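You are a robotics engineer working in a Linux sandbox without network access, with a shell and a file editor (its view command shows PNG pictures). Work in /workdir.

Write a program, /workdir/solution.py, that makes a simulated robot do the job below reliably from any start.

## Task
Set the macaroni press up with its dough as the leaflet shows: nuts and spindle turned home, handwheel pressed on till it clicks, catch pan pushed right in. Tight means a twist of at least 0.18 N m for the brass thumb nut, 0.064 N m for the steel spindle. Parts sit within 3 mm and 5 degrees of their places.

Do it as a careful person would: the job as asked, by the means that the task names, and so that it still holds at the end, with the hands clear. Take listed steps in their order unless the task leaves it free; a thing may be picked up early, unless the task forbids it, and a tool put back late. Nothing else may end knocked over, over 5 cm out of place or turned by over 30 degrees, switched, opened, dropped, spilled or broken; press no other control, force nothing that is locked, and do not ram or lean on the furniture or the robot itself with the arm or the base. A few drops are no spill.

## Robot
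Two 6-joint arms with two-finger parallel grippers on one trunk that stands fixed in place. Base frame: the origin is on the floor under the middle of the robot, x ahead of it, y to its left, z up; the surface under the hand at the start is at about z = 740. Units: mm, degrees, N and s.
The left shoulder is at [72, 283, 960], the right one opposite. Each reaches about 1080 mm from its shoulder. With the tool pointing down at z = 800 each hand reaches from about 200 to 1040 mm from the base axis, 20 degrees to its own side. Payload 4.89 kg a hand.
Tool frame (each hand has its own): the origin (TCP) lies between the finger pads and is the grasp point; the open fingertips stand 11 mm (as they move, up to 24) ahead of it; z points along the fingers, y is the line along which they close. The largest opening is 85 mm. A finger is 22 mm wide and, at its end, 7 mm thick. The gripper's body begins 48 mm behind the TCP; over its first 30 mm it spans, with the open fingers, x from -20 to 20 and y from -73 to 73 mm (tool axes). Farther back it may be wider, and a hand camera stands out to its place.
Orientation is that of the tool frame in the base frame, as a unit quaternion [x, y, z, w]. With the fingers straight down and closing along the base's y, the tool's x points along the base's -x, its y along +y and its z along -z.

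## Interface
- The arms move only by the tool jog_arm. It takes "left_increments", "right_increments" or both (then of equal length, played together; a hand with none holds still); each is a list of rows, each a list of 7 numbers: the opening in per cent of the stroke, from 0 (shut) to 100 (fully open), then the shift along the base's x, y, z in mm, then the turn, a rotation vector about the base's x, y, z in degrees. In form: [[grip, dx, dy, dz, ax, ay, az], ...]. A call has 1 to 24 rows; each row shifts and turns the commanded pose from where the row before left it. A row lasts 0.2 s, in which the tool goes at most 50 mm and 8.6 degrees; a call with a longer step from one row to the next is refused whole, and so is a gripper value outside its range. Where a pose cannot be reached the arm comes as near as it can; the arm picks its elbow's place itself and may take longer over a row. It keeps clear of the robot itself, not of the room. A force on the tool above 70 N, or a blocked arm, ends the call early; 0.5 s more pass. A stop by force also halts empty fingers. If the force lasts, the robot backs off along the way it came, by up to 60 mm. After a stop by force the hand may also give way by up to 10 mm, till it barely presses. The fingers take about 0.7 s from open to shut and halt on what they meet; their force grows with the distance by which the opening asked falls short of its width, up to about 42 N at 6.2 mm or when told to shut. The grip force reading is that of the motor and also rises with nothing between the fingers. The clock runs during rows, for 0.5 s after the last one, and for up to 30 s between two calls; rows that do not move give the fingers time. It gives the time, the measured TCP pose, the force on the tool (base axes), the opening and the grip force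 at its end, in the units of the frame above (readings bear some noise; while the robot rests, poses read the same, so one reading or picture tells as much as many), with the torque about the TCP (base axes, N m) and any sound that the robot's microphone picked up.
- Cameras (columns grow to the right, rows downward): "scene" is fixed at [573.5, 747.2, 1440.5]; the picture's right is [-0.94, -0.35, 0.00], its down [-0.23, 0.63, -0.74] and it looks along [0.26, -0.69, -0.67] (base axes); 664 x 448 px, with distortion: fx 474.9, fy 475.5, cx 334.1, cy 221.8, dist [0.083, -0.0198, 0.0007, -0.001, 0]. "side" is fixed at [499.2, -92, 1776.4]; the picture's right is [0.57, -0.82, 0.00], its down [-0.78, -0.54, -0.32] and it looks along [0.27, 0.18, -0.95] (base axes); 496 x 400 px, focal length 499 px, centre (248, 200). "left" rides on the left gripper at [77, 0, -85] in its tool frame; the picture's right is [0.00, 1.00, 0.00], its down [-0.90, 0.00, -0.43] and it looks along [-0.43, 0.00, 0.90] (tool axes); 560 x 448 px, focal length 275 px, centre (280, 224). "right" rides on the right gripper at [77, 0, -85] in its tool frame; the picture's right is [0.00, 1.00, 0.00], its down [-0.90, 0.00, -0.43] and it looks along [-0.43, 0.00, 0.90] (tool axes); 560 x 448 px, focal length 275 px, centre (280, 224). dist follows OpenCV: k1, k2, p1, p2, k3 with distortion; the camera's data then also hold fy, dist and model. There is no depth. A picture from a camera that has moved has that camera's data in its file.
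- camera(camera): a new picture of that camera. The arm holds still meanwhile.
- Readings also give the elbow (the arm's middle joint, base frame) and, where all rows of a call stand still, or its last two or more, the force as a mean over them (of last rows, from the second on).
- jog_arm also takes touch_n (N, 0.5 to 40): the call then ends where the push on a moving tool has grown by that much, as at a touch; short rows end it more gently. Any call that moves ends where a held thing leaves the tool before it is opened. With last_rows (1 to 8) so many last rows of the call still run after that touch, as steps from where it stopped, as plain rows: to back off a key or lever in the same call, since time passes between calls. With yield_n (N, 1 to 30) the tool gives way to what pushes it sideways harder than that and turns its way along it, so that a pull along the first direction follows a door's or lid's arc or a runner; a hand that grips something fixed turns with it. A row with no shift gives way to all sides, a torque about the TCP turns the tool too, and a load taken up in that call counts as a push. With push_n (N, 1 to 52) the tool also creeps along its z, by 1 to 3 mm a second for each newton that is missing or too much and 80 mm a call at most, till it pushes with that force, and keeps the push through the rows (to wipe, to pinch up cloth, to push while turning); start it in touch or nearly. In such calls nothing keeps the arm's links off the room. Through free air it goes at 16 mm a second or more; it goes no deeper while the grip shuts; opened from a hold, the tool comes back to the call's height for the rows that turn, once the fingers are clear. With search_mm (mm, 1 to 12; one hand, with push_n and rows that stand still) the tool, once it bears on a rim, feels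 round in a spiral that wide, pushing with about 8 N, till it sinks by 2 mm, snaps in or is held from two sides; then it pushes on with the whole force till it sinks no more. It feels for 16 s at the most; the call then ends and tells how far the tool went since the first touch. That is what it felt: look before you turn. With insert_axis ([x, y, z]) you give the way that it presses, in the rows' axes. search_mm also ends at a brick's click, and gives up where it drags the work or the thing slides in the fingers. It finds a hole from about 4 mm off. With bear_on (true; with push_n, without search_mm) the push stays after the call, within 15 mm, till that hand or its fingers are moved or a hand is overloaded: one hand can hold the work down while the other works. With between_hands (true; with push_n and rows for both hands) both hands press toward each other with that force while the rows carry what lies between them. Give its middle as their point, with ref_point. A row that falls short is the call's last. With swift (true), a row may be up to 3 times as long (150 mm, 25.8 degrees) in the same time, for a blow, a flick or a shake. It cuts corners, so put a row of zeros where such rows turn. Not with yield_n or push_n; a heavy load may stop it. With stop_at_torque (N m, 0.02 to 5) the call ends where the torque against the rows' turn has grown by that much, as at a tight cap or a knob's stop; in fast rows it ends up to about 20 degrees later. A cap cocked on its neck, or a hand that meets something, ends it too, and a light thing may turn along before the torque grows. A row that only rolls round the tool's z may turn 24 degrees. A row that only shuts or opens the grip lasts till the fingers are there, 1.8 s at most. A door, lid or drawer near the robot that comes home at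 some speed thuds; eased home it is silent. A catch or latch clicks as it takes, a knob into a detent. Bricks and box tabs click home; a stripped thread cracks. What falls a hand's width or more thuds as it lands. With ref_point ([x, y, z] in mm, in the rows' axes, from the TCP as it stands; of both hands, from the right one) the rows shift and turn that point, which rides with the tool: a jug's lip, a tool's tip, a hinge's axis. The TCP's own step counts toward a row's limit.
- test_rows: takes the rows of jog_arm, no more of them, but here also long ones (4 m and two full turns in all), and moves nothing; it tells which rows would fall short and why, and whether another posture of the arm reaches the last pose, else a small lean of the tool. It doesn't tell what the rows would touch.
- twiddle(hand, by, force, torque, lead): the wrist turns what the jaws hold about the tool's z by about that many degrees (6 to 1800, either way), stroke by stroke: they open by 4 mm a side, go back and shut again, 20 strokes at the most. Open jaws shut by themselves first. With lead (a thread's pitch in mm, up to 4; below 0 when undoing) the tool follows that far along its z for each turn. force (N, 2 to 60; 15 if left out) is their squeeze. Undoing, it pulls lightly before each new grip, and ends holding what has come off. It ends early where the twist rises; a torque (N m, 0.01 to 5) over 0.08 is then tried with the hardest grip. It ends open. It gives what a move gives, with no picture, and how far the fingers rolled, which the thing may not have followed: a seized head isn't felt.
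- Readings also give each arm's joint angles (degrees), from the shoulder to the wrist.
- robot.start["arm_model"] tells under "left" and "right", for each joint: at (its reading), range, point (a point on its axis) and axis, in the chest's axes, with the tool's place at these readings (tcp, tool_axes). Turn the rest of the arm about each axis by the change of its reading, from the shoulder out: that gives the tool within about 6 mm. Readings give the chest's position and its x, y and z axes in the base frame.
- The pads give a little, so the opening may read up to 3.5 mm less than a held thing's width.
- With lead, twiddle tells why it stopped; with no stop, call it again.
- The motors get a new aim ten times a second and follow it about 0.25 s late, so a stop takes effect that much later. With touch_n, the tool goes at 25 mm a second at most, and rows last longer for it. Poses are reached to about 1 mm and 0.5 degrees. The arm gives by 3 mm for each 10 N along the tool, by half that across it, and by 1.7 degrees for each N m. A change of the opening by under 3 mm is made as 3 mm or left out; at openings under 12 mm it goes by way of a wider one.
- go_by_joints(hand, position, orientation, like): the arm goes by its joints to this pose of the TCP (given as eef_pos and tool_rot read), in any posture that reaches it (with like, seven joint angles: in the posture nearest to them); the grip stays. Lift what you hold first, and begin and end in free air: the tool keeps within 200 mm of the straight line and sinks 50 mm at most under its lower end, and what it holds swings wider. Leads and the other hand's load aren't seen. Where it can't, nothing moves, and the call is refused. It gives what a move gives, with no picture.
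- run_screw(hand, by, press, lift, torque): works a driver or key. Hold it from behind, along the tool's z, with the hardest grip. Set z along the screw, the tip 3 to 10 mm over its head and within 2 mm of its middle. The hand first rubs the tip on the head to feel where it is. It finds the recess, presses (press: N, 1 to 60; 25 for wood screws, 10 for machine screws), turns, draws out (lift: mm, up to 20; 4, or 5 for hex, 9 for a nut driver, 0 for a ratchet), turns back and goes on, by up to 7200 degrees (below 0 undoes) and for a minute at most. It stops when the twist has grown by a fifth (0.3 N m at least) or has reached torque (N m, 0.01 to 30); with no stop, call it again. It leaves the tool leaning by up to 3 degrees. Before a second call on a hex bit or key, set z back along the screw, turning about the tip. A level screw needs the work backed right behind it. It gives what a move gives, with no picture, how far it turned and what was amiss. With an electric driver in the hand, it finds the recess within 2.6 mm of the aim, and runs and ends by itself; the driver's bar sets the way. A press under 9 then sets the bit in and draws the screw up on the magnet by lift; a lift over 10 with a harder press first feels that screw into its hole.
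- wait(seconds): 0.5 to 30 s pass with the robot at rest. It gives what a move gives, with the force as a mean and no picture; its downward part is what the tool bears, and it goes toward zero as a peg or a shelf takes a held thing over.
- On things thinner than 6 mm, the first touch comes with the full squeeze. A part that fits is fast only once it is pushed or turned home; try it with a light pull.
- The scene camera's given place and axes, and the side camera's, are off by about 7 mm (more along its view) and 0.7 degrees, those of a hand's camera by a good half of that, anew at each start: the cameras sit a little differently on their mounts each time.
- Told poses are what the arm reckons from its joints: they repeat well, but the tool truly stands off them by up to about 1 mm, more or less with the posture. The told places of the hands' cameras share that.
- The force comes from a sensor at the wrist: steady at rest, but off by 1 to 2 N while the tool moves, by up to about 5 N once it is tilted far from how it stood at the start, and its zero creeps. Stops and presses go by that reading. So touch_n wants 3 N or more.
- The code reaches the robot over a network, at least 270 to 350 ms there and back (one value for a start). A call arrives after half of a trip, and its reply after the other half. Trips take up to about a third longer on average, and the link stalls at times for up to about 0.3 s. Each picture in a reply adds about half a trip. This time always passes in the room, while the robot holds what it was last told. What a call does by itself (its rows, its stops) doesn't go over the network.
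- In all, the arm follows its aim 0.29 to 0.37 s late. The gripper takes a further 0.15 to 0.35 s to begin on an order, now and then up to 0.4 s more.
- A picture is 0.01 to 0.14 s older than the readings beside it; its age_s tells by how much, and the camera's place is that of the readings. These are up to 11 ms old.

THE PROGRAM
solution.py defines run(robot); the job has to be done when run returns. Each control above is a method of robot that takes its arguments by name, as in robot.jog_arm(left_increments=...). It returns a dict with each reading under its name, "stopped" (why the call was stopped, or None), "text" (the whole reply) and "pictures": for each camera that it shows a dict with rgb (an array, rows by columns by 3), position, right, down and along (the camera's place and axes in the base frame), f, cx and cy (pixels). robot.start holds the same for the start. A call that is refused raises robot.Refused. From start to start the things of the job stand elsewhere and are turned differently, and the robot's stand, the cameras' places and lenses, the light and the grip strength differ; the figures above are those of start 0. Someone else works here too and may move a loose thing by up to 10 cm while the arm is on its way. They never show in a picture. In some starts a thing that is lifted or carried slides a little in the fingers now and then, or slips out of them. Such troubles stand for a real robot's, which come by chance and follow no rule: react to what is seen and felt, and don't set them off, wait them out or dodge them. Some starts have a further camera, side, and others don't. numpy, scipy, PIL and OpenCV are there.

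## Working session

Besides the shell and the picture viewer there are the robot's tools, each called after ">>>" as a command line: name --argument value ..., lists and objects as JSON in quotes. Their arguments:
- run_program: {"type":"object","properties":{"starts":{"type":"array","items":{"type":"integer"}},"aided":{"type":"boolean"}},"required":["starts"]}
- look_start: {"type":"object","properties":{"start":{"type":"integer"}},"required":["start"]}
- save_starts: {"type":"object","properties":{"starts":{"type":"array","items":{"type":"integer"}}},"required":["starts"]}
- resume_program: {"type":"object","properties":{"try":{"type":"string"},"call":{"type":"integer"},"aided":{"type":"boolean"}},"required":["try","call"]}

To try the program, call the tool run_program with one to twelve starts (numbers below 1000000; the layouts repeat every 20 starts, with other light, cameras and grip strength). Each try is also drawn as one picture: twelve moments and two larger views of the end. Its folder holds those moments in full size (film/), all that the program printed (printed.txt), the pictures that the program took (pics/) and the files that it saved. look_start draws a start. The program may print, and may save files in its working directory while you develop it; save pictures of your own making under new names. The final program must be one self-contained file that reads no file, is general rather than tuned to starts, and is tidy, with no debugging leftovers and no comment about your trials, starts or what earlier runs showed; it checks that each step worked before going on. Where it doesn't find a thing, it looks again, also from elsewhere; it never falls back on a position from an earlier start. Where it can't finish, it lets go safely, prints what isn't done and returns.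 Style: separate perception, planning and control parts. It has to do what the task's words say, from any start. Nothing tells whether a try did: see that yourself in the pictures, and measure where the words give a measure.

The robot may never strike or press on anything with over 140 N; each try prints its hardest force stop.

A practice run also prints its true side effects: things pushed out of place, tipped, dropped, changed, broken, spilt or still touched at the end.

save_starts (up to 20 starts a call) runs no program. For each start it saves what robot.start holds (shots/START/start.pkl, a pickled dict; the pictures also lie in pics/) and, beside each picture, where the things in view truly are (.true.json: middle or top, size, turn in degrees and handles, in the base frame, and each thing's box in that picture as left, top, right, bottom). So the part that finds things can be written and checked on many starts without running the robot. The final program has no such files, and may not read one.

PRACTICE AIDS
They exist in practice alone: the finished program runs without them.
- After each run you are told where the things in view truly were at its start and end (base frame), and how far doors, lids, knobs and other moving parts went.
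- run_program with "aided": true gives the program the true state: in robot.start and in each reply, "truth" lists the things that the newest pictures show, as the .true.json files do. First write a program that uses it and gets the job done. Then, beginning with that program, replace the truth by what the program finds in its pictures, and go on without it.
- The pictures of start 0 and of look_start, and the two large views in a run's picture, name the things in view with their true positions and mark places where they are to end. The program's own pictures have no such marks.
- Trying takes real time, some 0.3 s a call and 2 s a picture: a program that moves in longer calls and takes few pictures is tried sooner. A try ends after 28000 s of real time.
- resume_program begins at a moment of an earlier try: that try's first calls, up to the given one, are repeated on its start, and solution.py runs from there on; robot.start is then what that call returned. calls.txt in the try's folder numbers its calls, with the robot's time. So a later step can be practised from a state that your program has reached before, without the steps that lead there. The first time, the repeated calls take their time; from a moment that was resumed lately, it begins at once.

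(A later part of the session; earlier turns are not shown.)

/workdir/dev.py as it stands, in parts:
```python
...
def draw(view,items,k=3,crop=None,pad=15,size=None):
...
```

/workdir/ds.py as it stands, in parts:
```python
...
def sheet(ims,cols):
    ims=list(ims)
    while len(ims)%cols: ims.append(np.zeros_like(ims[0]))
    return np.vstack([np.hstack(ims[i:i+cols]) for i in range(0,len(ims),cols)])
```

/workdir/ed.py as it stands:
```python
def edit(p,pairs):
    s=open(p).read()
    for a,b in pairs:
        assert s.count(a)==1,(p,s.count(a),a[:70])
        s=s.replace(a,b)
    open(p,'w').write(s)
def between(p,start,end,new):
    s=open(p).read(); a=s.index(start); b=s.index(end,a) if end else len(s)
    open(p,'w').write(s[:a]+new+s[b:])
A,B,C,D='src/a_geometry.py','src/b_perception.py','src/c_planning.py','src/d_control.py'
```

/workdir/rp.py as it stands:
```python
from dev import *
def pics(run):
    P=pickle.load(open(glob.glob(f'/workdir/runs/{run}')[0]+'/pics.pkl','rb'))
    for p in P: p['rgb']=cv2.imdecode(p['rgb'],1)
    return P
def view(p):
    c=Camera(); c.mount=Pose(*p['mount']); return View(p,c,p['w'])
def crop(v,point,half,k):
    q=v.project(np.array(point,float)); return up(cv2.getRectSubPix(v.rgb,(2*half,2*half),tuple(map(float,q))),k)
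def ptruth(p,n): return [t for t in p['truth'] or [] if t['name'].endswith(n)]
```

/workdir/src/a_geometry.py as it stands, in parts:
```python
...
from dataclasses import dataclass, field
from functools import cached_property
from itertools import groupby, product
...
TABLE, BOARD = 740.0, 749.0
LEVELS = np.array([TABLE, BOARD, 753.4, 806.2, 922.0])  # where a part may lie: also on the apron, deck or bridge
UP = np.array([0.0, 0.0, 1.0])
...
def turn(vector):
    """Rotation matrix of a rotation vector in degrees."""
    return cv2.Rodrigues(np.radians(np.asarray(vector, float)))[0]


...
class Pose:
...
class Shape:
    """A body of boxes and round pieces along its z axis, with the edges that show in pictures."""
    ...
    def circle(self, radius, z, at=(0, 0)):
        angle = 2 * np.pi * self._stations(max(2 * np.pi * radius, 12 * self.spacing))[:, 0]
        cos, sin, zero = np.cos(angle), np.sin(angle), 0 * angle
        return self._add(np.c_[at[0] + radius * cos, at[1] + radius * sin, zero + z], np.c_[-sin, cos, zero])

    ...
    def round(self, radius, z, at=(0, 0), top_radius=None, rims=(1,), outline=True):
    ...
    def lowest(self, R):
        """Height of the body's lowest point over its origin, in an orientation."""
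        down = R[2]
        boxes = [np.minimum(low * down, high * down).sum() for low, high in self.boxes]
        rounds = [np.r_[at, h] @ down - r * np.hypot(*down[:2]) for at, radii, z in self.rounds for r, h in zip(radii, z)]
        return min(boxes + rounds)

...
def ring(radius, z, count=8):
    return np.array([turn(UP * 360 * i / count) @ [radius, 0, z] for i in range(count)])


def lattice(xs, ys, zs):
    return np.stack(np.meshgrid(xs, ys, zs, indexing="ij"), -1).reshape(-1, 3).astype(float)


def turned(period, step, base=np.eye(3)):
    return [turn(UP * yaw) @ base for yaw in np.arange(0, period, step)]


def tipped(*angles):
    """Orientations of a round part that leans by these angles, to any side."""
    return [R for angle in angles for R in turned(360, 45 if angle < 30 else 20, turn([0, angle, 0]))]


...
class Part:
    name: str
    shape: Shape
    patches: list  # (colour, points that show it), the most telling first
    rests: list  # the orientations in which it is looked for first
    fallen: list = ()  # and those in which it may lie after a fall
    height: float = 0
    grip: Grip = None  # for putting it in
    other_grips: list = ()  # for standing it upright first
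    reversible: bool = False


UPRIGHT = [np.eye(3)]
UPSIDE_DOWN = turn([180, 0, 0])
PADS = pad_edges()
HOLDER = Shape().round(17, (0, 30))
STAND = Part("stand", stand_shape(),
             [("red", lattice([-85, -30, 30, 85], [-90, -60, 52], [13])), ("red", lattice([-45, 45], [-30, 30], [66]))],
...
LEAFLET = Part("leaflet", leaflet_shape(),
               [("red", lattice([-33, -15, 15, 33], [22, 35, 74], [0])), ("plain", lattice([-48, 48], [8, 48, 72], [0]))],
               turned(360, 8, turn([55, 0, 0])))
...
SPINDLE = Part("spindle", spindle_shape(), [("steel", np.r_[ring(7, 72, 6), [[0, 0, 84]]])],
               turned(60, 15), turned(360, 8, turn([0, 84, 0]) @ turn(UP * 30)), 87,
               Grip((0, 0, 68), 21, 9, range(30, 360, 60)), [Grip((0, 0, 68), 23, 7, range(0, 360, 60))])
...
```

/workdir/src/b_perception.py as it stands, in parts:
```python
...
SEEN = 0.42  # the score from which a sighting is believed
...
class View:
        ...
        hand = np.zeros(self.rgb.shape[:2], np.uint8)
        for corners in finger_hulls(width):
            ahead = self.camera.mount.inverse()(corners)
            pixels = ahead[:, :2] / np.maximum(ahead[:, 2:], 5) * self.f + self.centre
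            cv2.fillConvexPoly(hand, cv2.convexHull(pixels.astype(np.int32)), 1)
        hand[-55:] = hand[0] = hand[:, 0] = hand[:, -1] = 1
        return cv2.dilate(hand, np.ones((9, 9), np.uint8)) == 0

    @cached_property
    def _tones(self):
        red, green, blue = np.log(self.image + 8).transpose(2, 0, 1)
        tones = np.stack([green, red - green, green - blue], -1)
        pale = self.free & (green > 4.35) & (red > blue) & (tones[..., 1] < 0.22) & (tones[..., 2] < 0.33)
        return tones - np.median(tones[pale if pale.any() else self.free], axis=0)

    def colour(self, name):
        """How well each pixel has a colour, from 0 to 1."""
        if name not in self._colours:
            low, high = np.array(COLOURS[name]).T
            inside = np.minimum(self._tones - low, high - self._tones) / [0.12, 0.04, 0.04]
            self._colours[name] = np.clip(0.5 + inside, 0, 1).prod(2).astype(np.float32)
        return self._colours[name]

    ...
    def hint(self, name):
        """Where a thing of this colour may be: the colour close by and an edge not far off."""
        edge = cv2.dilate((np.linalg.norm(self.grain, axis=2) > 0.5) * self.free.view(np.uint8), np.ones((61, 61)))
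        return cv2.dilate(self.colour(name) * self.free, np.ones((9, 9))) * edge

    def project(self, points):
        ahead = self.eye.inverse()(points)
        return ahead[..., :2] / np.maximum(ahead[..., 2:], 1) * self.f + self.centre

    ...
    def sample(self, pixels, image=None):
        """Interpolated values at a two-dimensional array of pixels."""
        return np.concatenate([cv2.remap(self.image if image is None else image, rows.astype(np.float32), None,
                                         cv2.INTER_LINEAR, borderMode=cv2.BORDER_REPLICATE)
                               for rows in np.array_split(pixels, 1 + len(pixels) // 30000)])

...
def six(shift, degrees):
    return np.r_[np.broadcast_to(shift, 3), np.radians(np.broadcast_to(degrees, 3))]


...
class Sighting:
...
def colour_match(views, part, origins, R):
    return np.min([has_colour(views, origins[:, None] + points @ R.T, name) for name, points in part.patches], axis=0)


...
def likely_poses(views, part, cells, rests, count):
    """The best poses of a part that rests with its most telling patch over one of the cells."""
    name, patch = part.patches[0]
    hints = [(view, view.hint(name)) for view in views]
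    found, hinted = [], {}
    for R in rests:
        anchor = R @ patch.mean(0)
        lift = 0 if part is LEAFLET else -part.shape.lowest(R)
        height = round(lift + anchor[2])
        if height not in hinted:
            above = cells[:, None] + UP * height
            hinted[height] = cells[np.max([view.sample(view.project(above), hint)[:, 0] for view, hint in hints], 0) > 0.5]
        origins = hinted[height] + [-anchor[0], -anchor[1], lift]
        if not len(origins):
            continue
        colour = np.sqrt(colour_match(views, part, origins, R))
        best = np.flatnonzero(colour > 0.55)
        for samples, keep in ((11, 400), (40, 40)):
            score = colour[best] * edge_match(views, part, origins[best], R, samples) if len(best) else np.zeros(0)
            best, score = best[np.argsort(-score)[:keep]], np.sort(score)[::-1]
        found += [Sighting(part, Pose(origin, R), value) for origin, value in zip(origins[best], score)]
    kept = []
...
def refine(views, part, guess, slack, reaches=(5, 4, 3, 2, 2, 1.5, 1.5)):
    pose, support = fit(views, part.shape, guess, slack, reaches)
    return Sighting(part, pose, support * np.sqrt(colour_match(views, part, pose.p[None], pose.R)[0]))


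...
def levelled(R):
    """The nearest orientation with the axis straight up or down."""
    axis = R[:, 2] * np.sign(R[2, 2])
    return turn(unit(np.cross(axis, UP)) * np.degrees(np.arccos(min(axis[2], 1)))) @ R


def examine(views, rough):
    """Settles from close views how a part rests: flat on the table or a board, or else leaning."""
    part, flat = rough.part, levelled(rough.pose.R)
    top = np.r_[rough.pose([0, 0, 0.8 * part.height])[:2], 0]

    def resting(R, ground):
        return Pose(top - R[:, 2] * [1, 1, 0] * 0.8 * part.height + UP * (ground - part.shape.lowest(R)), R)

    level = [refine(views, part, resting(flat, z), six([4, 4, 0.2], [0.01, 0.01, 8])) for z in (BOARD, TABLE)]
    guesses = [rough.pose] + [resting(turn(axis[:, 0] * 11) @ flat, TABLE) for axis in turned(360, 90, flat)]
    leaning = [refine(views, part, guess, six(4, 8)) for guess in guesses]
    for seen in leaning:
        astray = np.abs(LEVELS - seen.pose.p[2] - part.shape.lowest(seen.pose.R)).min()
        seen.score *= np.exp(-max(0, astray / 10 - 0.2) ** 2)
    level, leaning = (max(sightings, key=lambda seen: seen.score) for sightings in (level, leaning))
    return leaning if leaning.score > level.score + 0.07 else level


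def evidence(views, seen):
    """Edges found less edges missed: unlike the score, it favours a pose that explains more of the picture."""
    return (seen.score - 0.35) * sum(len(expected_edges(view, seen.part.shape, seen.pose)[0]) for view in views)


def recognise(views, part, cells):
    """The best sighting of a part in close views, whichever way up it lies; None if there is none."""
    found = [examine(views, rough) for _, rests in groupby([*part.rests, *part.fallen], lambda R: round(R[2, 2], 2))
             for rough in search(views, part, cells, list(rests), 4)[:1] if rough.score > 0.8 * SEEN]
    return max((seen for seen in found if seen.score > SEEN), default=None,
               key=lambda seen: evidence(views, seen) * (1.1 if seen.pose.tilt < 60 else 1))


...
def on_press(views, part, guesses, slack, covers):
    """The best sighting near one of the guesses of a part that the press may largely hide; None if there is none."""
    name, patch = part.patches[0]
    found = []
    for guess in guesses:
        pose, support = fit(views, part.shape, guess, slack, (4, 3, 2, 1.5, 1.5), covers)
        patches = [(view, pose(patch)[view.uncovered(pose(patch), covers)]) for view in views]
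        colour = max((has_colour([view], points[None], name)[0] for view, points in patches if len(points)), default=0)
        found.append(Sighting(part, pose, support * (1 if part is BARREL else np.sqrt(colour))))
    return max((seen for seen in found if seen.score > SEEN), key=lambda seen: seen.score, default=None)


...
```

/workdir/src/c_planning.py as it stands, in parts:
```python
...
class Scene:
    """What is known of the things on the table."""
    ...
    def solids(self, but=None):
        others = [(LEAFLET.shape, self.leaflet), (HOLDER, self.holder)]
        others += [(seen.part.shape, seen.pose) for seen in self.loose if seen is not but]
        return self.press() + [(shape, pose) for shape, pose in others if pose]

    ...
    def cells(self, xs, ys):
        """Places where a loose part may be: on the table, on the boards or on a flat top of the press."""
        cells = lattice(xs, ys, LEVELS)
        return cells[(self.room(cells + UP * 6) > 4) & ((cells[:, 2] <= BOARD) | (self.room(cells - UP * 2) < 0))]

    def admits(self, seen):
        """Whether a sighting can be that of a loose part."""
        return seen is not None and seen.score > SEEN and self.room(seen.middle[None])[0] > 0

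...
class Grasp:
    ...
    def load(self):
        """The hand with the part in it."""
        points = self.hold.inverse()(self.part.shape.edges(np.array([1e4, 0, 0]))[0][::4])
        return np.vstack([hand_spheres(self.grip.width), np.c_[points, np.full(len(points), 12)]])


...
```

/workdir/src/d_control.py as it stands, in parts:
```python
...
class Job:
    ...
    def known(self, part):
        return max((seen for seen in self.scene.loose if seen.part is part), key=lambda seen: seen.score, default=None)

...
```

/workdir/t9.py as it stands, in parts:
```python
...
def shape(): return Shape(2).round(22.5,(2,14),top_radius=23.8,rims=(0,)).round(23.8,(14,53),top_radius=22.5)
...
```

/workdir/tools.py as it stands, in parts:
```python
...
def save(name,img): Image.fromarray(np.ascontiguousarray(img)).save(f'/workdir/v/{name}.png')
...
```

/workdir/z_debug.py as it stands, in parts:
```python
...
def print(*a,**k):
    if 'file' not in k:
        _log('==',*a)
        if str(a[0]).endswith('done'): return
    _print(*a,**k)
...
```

View /workdir/v/sp.png

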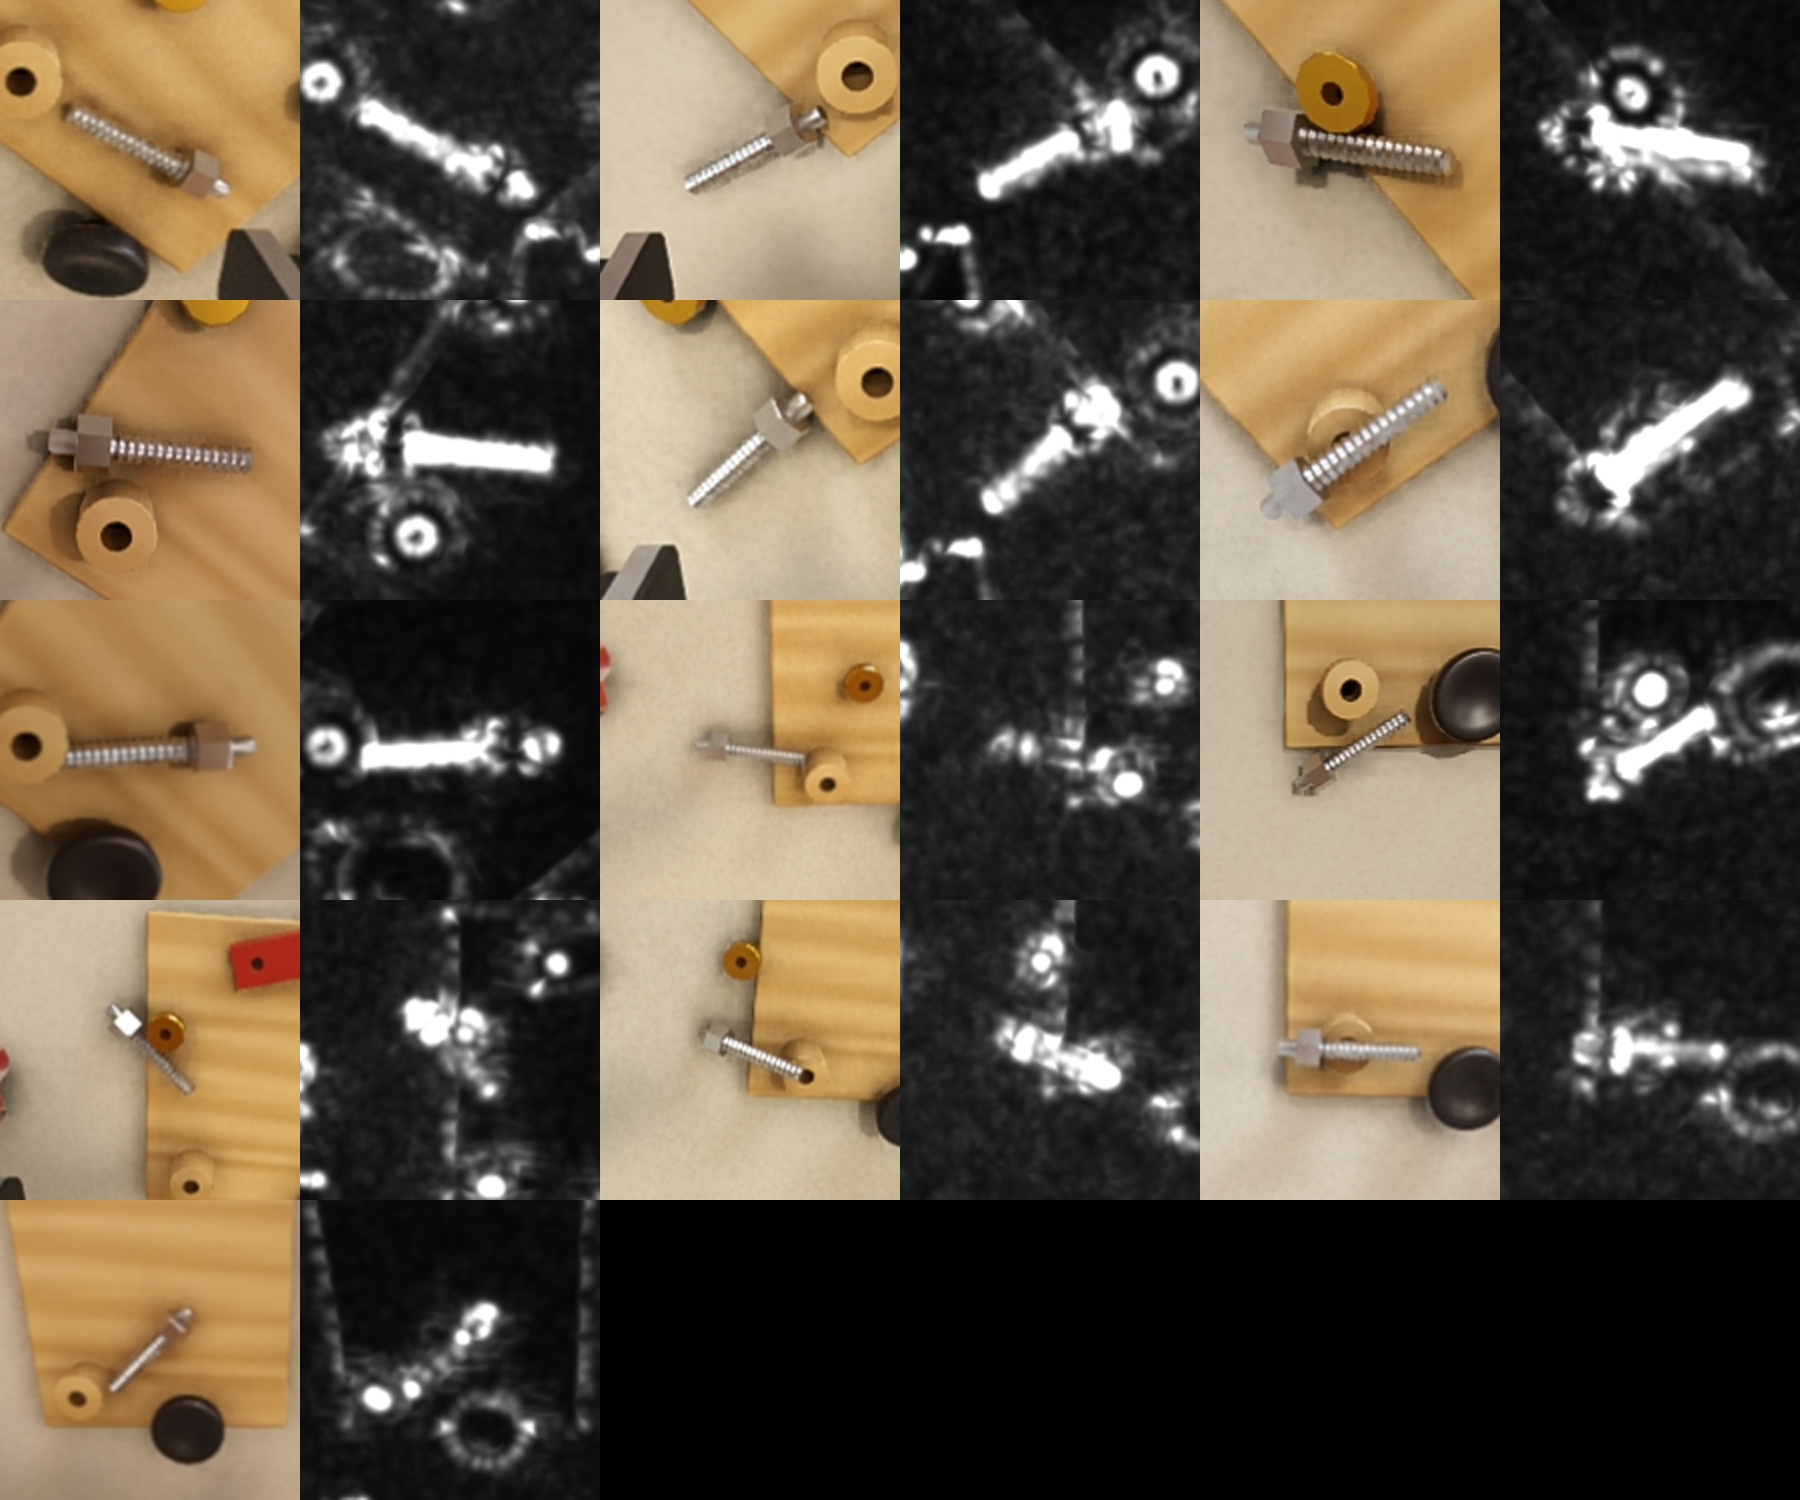

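```bash
cd /workdir && rm -rf src_v4 && cp -r src src_v4 && cat > e2.py <<'EOF'
from ed import *
edit(A,[
("""    reversible: bool = False

""","""    reversible: bool = False

    def patches_in(self, R):
        \"\"\"A lying spindle mirrors what is around it, so that only its ribs tell.\"\"\"
        return RIBS if self is SPINDLE and lying(R) else self.patches

"""),
("""def tipped(*angles):""","""def lying(R):
    return abs(R[2, 2]) < 0.6


def tipped(*angles):"""),
("""HOLDER = Shape().round(17, (0, 30))
""","""RIBS = [("ribs", lattice([0], [0], np.arange(3, 60, 5)))]
HOLDER = Part("holder", Shape(2).round(17, (0, 30)).circle(6.3, 30), [("shade", ring(2, 28, 4)), ("wood", ring(12, 30))], UPRIGHT)
"""),
("""turned(60, 15), turned(360, 8, turn([0, 84, 0]) @ turn(UP * 30)), 87,""",
"""turned(60, 15), [R @ turn(UP * 30) for tilt in (60, 72, 85, 97, 110, 122) for R in turned(360, 8, turn([0, tilt, 0]))], 87,"""),
])
edit(B,[
("""        if name not in self._colours:
""","""        if name == "ribs":
            return self.ribs
        if name not in self._colours:
"""),
("""    @cached_property
    def grain(self):
        \"\"\"Cosine and sine of twice the direction across the nearby edge, fading where there is none.\"\"\"
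        du, dv = (cv2.Sobel(self.image, cv2.CV_32F, *order, scale=1 / 8) for order in ((1, 0), (0, 1)))
        uu, vv, uv = (cv2.GaussianBlur(product.sum(2), (0, 0), 1.3) for product in (du * du, dv * dv, du * dv))
        return np.stack([uu - vv, 2 * uv], -1) / (uu + vv + 40)[..., None]
""","""    def _slopes(self, blur):
        du, dv = (cv2.Sobel(self.image, cv2.CV_32F, *order, scale=1 / 8) for order in ((1, 0), (0, 1)))
        return [cv2.GaussianBlur(square.sum(2), (0, 0), blur) for square in (du * du, dv * dv, du * dv)]

    @cached_property
    def grain(self):
        \"\"\"Cosine and sine of twice the direction across the nearby edge, fading where there is none.\"\"\"
        uu, vv, uv = self._slopes(1.3)
        return np.stack([uu - vv, 2 * uv], -1) / (uu + vv + 40)[..., None]

    @cached_property
    def ribs(self):
        \"\"\"How far edges of more than one direction crowd round each pixel, from 0 to 1.\"\"\"
        uu, vv, uv = self._slopes(1.8)
        return np.clip(np.sqrt(0.51 * (uu + vv) - np.hypot((uu - vv) / 2, uv)) / 4 - 0.75, 0, 1)
"""),
("for name, points in part.patches], axis=0)","for name, points in part.patches_in(R)], axis=0)"),
("""    name, patch = part.patches[0]
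    hints = [(view, view.hint(name)) for view in views]
    found, hinted = [], {}
    for R in rests:
        anchor = R @ patch.mean(0)
        lift = 0 if part is LEAFLET else -part.shape.lowest(R)
        height = round(lift + anchor[2])
        if height not in hinted:
            above = cells[:, None] + UP * height
            hinted[height] = cells[np.max([view.sample(view.project(above), hint)[:, 0] for view, hint in hints], 0) > 0.5]
        origins = hinted[height] + [-anchor[0], -anchor[1], lift]
""","""    @cache
    def hinted(name, height):
        above = cells[:, None] + UP * height
        return cells[np.max([view.sample(view.project(above), view.hint(name))[:, 0] for view in views], 0) > 0.5]

    found, on_holder = [], [(R, 24) for R in rests if part is SPINDLE and abs(R[2, 2]) < 0.15]
    for R, raised in [(R, 0) for R in rests] + on_holder:
        name, patch = part.patches_in(R)[0]
        anchor = R @ patch.mean(0)
        lift = 0 if part is LEAFLET else raised - part.shape.lowest(R)
        origins = hinted(name, round(lift + anchor[2])) + [-anchor[0], -anchor[1], lift]
"""),
("""    part, flat = rough.part, levelled(rough.pose.R)
    top =""","""    part, flat = rough.part, levelled(rough.pose.R)
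    if lying(rough.pose.R):
        spins = (0, 20, 40) if part is SPINDLE else (0,)
        return best_of(borne(refine(views, part, rough.pose @ Pose(UP * 0, turn(UP * spin)), six(4, 8))) for spin in spins)
    top ="""),
("""    level = [refine(views, part, resting(flat, z), six([4, 4, 0.2], [0.01, 0.01, 8])) for z in (BOARD, TABLE)]
""","""    level = best_of(refine(views, part, resting(flat, z), six([4, 4, 0.2], [0.01, 0.01, 8])) for z in (BOARD, TABLE))
"""),
("""    leaning = [refine(views, part, guess, six(4, 8)) for guess in guesses]
    for seen in leaning:
        astray = np.abs(LEVELS - seen.pose.p[2] - part.shape.lowest(seen.pose.R)).min()
        seen.score *= np.exp(-max(0, astray / 10 - 0.2) ** 2)
    level, leaning = (max(sightings, key=lambda seen: seen.score) for sightings in (level, leaning))
""","""    leaning = best_of(borne(refine(views, part, guess, six(4, 8))) for guess in guesses)
"""),
("""def examine(views, rough):""","""def best_of(sightings):
    return max(sightings, key=lambda seen: seen.score, default=None)


def borne(seen):
    \"\"\"A sighting, marked down as far as it floats over or sinks into what could bear the part.\"\"\"
    levels = np.r_[LEVELS, [BOARD + 17, BOARD + 24] * (seen.part is SPINDLE)]
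    astray = np.abs(levels - seen.pose.p[2] - seen.part.shape.lowest(seen.pose.R)).min()
    return Sighting(seen.part, seen.pose, seen.score * np.exp(-max(0, astray / 10 - 0.2) ** 2))


def examine(views, rough):"""),
("    return max((seen for seen in found if seen.score > SEEN), key=lambda seen: seen.score, default=None)","    return best_of(seen for seen in found if seen.score > SEEN)"),
])
edit(A,[("from functools import cached_property","from functools import cache, cached_property")])
edit(C,[("(HOLDER, self.holder)]","(HOLDER.shape, self.holder)]")])
edit(D,[("        return max((seen for seen in self.scene.loose if seen.part is part), key=lambda seen: seen.score, default=None)","        return best_of(seen for seen in self.scene.loose if seen.part is part)")])
EOF
python e2.py && cat > t55.py <<'EOF'
from rp import *
import time,sys
from multiprocessing import Pool
cases,surveys=pickle.load(open('/tmp/spin.pkl','rb'))
sel=[];done=set()
for c in cases:
    s,idx,ps,t=c
    key=(s,*np.round(np.array(t['centre'])/4)); d=np.linalg.norm((view(ps[0]).tool.p-t['centre'])[:2])
    if (key,d//25) in done or d>150: continue
    done.add((key,d//25)); sel.append((c,d))
def go(a):
    (s,idx,ps,t),d=a
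    vs=[view(p) for p in ps]; sc=Scene(); sc.stand=Pose(*ps[0]['stand']); x,y=vs[0].tool.p[:2]; t0=time.time()
    for reach in (40,150):
        r=recognise(vs,SPINDLE,sc.cells(*(m+np.arange(-reach,reach,2.5) for m in (x,y))))
        if sc.admits(r): break
    e=r and r.middle-t['centre']
    txt=f"{s} {idx} d{d:.0f} r{reach} true t{t['tilt']} "+(f'{r.score:.2f} ev{evidence(vs,r):.0f} t{r.pose.tilt:.0f} {e.round(1)}'+(' <<<' if np.linalg.norm(e)>3.5 or abs(r.pose.tilt-t['tilt'])>4 else '') if r else 'None <<<')+f' {time.time()-t0:.0f}s'
    return txt,[draw(v,[(SPINDLE.shape,r.pose)],2,size=260) for v in vs] if r else [np.zeros((260,260,3),np.uint8)]*2
R=Pool(2).map(go,sel)
for r in R: print(r[0])
save('sp',sheet([i for r in R if '<<<' in r[0] for i in r[1]][:32],8))
EOF
OMP_NUM_THREADS=1 python t55.py
```

```text
120 (45, 46) d2 r40 true t0 0.63 ev108 t0 [0.9 0.5 0.5] 3s
120 (49, 50) d75 r150 true t86 0.54 ev79 t82 [ 1.9  1.6 -4.2] <<< 7s
120 (51, 52) d3 r40 true t86 0.62 ev114 t92 [ 1.5 -0.5  1.1] <<< 3s
120 (55, 56) d57 r40 true t95 0.58 ev92 t100 [0.9 1.1 4.5] <<< 3s
120 (64, 65) d5 r40 true t95 0.58 ev99 t95 [ 2.   0.4 -1.1] 3s
120 (68, 69) d15 r40 true t12 0.62 ev104 t9 [2.6 1.3 0.1] 3s
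120 (72, 73) d5 r40 true t0 0.62 ev105 t0 [0.3 0.2 0.5] 3s
120 (76, 77) d75 r150 true t86 0.45 ev41 t98 [0.  3.1 5.7] <<< 7s
120 (172, 173) d5 r40 true t86 0.65 ev125 t86 [0.8 0.3 0.4] 3s
120 (178, 179) d1 r40 true t0 0.63 ev107 t0 [0.5 0.1 0.5] 3s
122 (13, 14) d3 r40 true t0 0.68 ev126 t0 [0.8 0.  0.6] 3s
122 (17, 18) d71 r150 true t79 0.59 ev104 t79 [5.3 0.3 0.4] <<< 9s
122 (19, 20) d1 r40 true t79 0.66 ev128 t96 [-0.8 -1.7  7.6] <<< 3s
122 (23, 24) d44 r40 true t96 0.67 ev129 t99 [ 0.  -0.4  2.3] 3s
122 (28, 29) d22 r40 true t96 0.70 ev143 t98 [1.1 0.2 2.3] 4s
122 (32, 33) d41 r40 true t98 0.67 ev129 t100 [ 0.8 -0.3  1.2] 3s
122 (34, 35) d3 r40 true t98 0.66 ev125 t100 [1.7 0.4 1.4] 4s
122 (40, 41) d5 r40 true t98 0.66 ev129 t91 [ 3.4  0.4 -5. ] <<< 4s
122 (43, 44) d2 r40 true t97 0.62 ev110 t91 [ 3.7  0.7 -3.2] <<< 4s
122 (58, 59) d1 r40 true t99 0.70 ev141 t96 [ 0.6 -0.  -1.1] 4s
122 (62, 63) d64 r40 true t86 0.50 ev60 t115 [-9.7 -3.1 11.9] <<< 3s
122 (64, 65) d32 r40 true t86 0.69 ev143 t91 [ 1.4 -0.7  2.5] <<< 4s
122 (66, 67) d2 r40 true t86 0.70 ev149 t91 [ 1.7 -0.5  3.1] <<< 4s
122 (70, 71) d49 r40 true t95 0.78 ev180 t97 [1.2 0.3 2.3] 3s
122 (72, 73) d1 r40 true t95 0.78 ev184 t94 [ 1.4 -0.6  1.2] 4s
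122 (78, 79) d30 r40 true t86 0.57 ev93 t76 [-2.7 -2.1  4.8] <<< 3s
122 (80, 81) d1 r40 true t86 0.68 ev140 t86 [ 0.7 -1.3  1.4] 3s
122 (83, 84) d68 r40 true t97 0.61 ev98 t125 [ -7.3 -10.9  17.3] <<< 3s
122 (85, 86) d12 r40 true t97 0.77 ev169 t98 [ 1.2 -0.1  2.1] 3s
122 (91, 92) d85 r40 true t85 0.47 ev45 t127 [-13.6 -22.3  24.2] <<< 3s
122 (93, 94) d15 r40 true t85 0.68 ev141 t86 [-1.4  0.5  0.2] 3s
122 (97, 98) d49 r40 true t85 0.58 ev95 t98 [-5.4  0.6  3. ] <<< 3s
125 (13, 14) d1 r40 true t0 0.63 ev110 t0 [-1.   0.7  0.5] 3s
125 (17, 18) d109 r150 true t97 0.75 ev149 t99 [-0.3  0.5  0.9] 7s
125 (77, 78) d1 r40 true t97 0.69 ev143 t93 [-0.3  0.4 -1.7] 4s
125 (83, 84) d35 r40 true t86 0.64 ev124 t87 [-1.   0.3  2.6] 4s
125 (92, 93) d98 r150 true t86 0.56 ev91 t87 [ 0.6 -2.8  1.3] 14s
125 (97, 98) d113 r40 true t86 0.46 ev46 t90 [ -18.9 -100.6   -0.6] <<< 5s
129 (85, 86) d2 r40 true t0 0.68 ev130 t0 [0.3 0.9 0.5] 3s
129 (89, 90) d33 r40 true t86 0.66 ev132 t86 [ 0.4  1.2 -0.1] 3s
129 (91, 92) d1 r40 true t86 0.63 ev117 t84 [ 1.1  1.3 -0.9] 3s
131 (51, 52) d3 r40 true t0 0.64 ev112 t0 [ 0.3 -0.9  0.5] 3s
131 (55, 56) d76 r150 true t84 0.73 ev159 t86 [ 0.9 -1.2  1.1] 8s
131 (57, 58) d6 r40 true t84 0.68 ev139 t85 [ 0.8 -0.9  1.2] 3s
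131 (61, 62) d41 r40 true t122 0.75 ev157 t123 [ 0.8 -1.5  1.8] 3s
132 (80, 81) d2 r40 true t0 0.60 ev99 t0 [-0.2  0.   0.4] 3s
132 (84, 85) d0 r40 true t90 0.67 ev132 t95 [-0.4 -0.2  3.2] <<< 3s
132 (128, 129) d13 r40 true t78 0.66 ev131 t76 [ 1.4 -0.9  0.3] 4s
134 (90, 91) d2 r40 true t0 0.53 ev70 t0 [-0.7  0.3  0.5] 2s
134 (94, 95) d57 r150 true t86 0.54 ev81 t87 [-1.3 -0.6  2.1] 6s
134 (103, 104) d3 r40 true t86 0.43 ev34 t80 [  1.3   3.1 -10.4] <<< 3s
```

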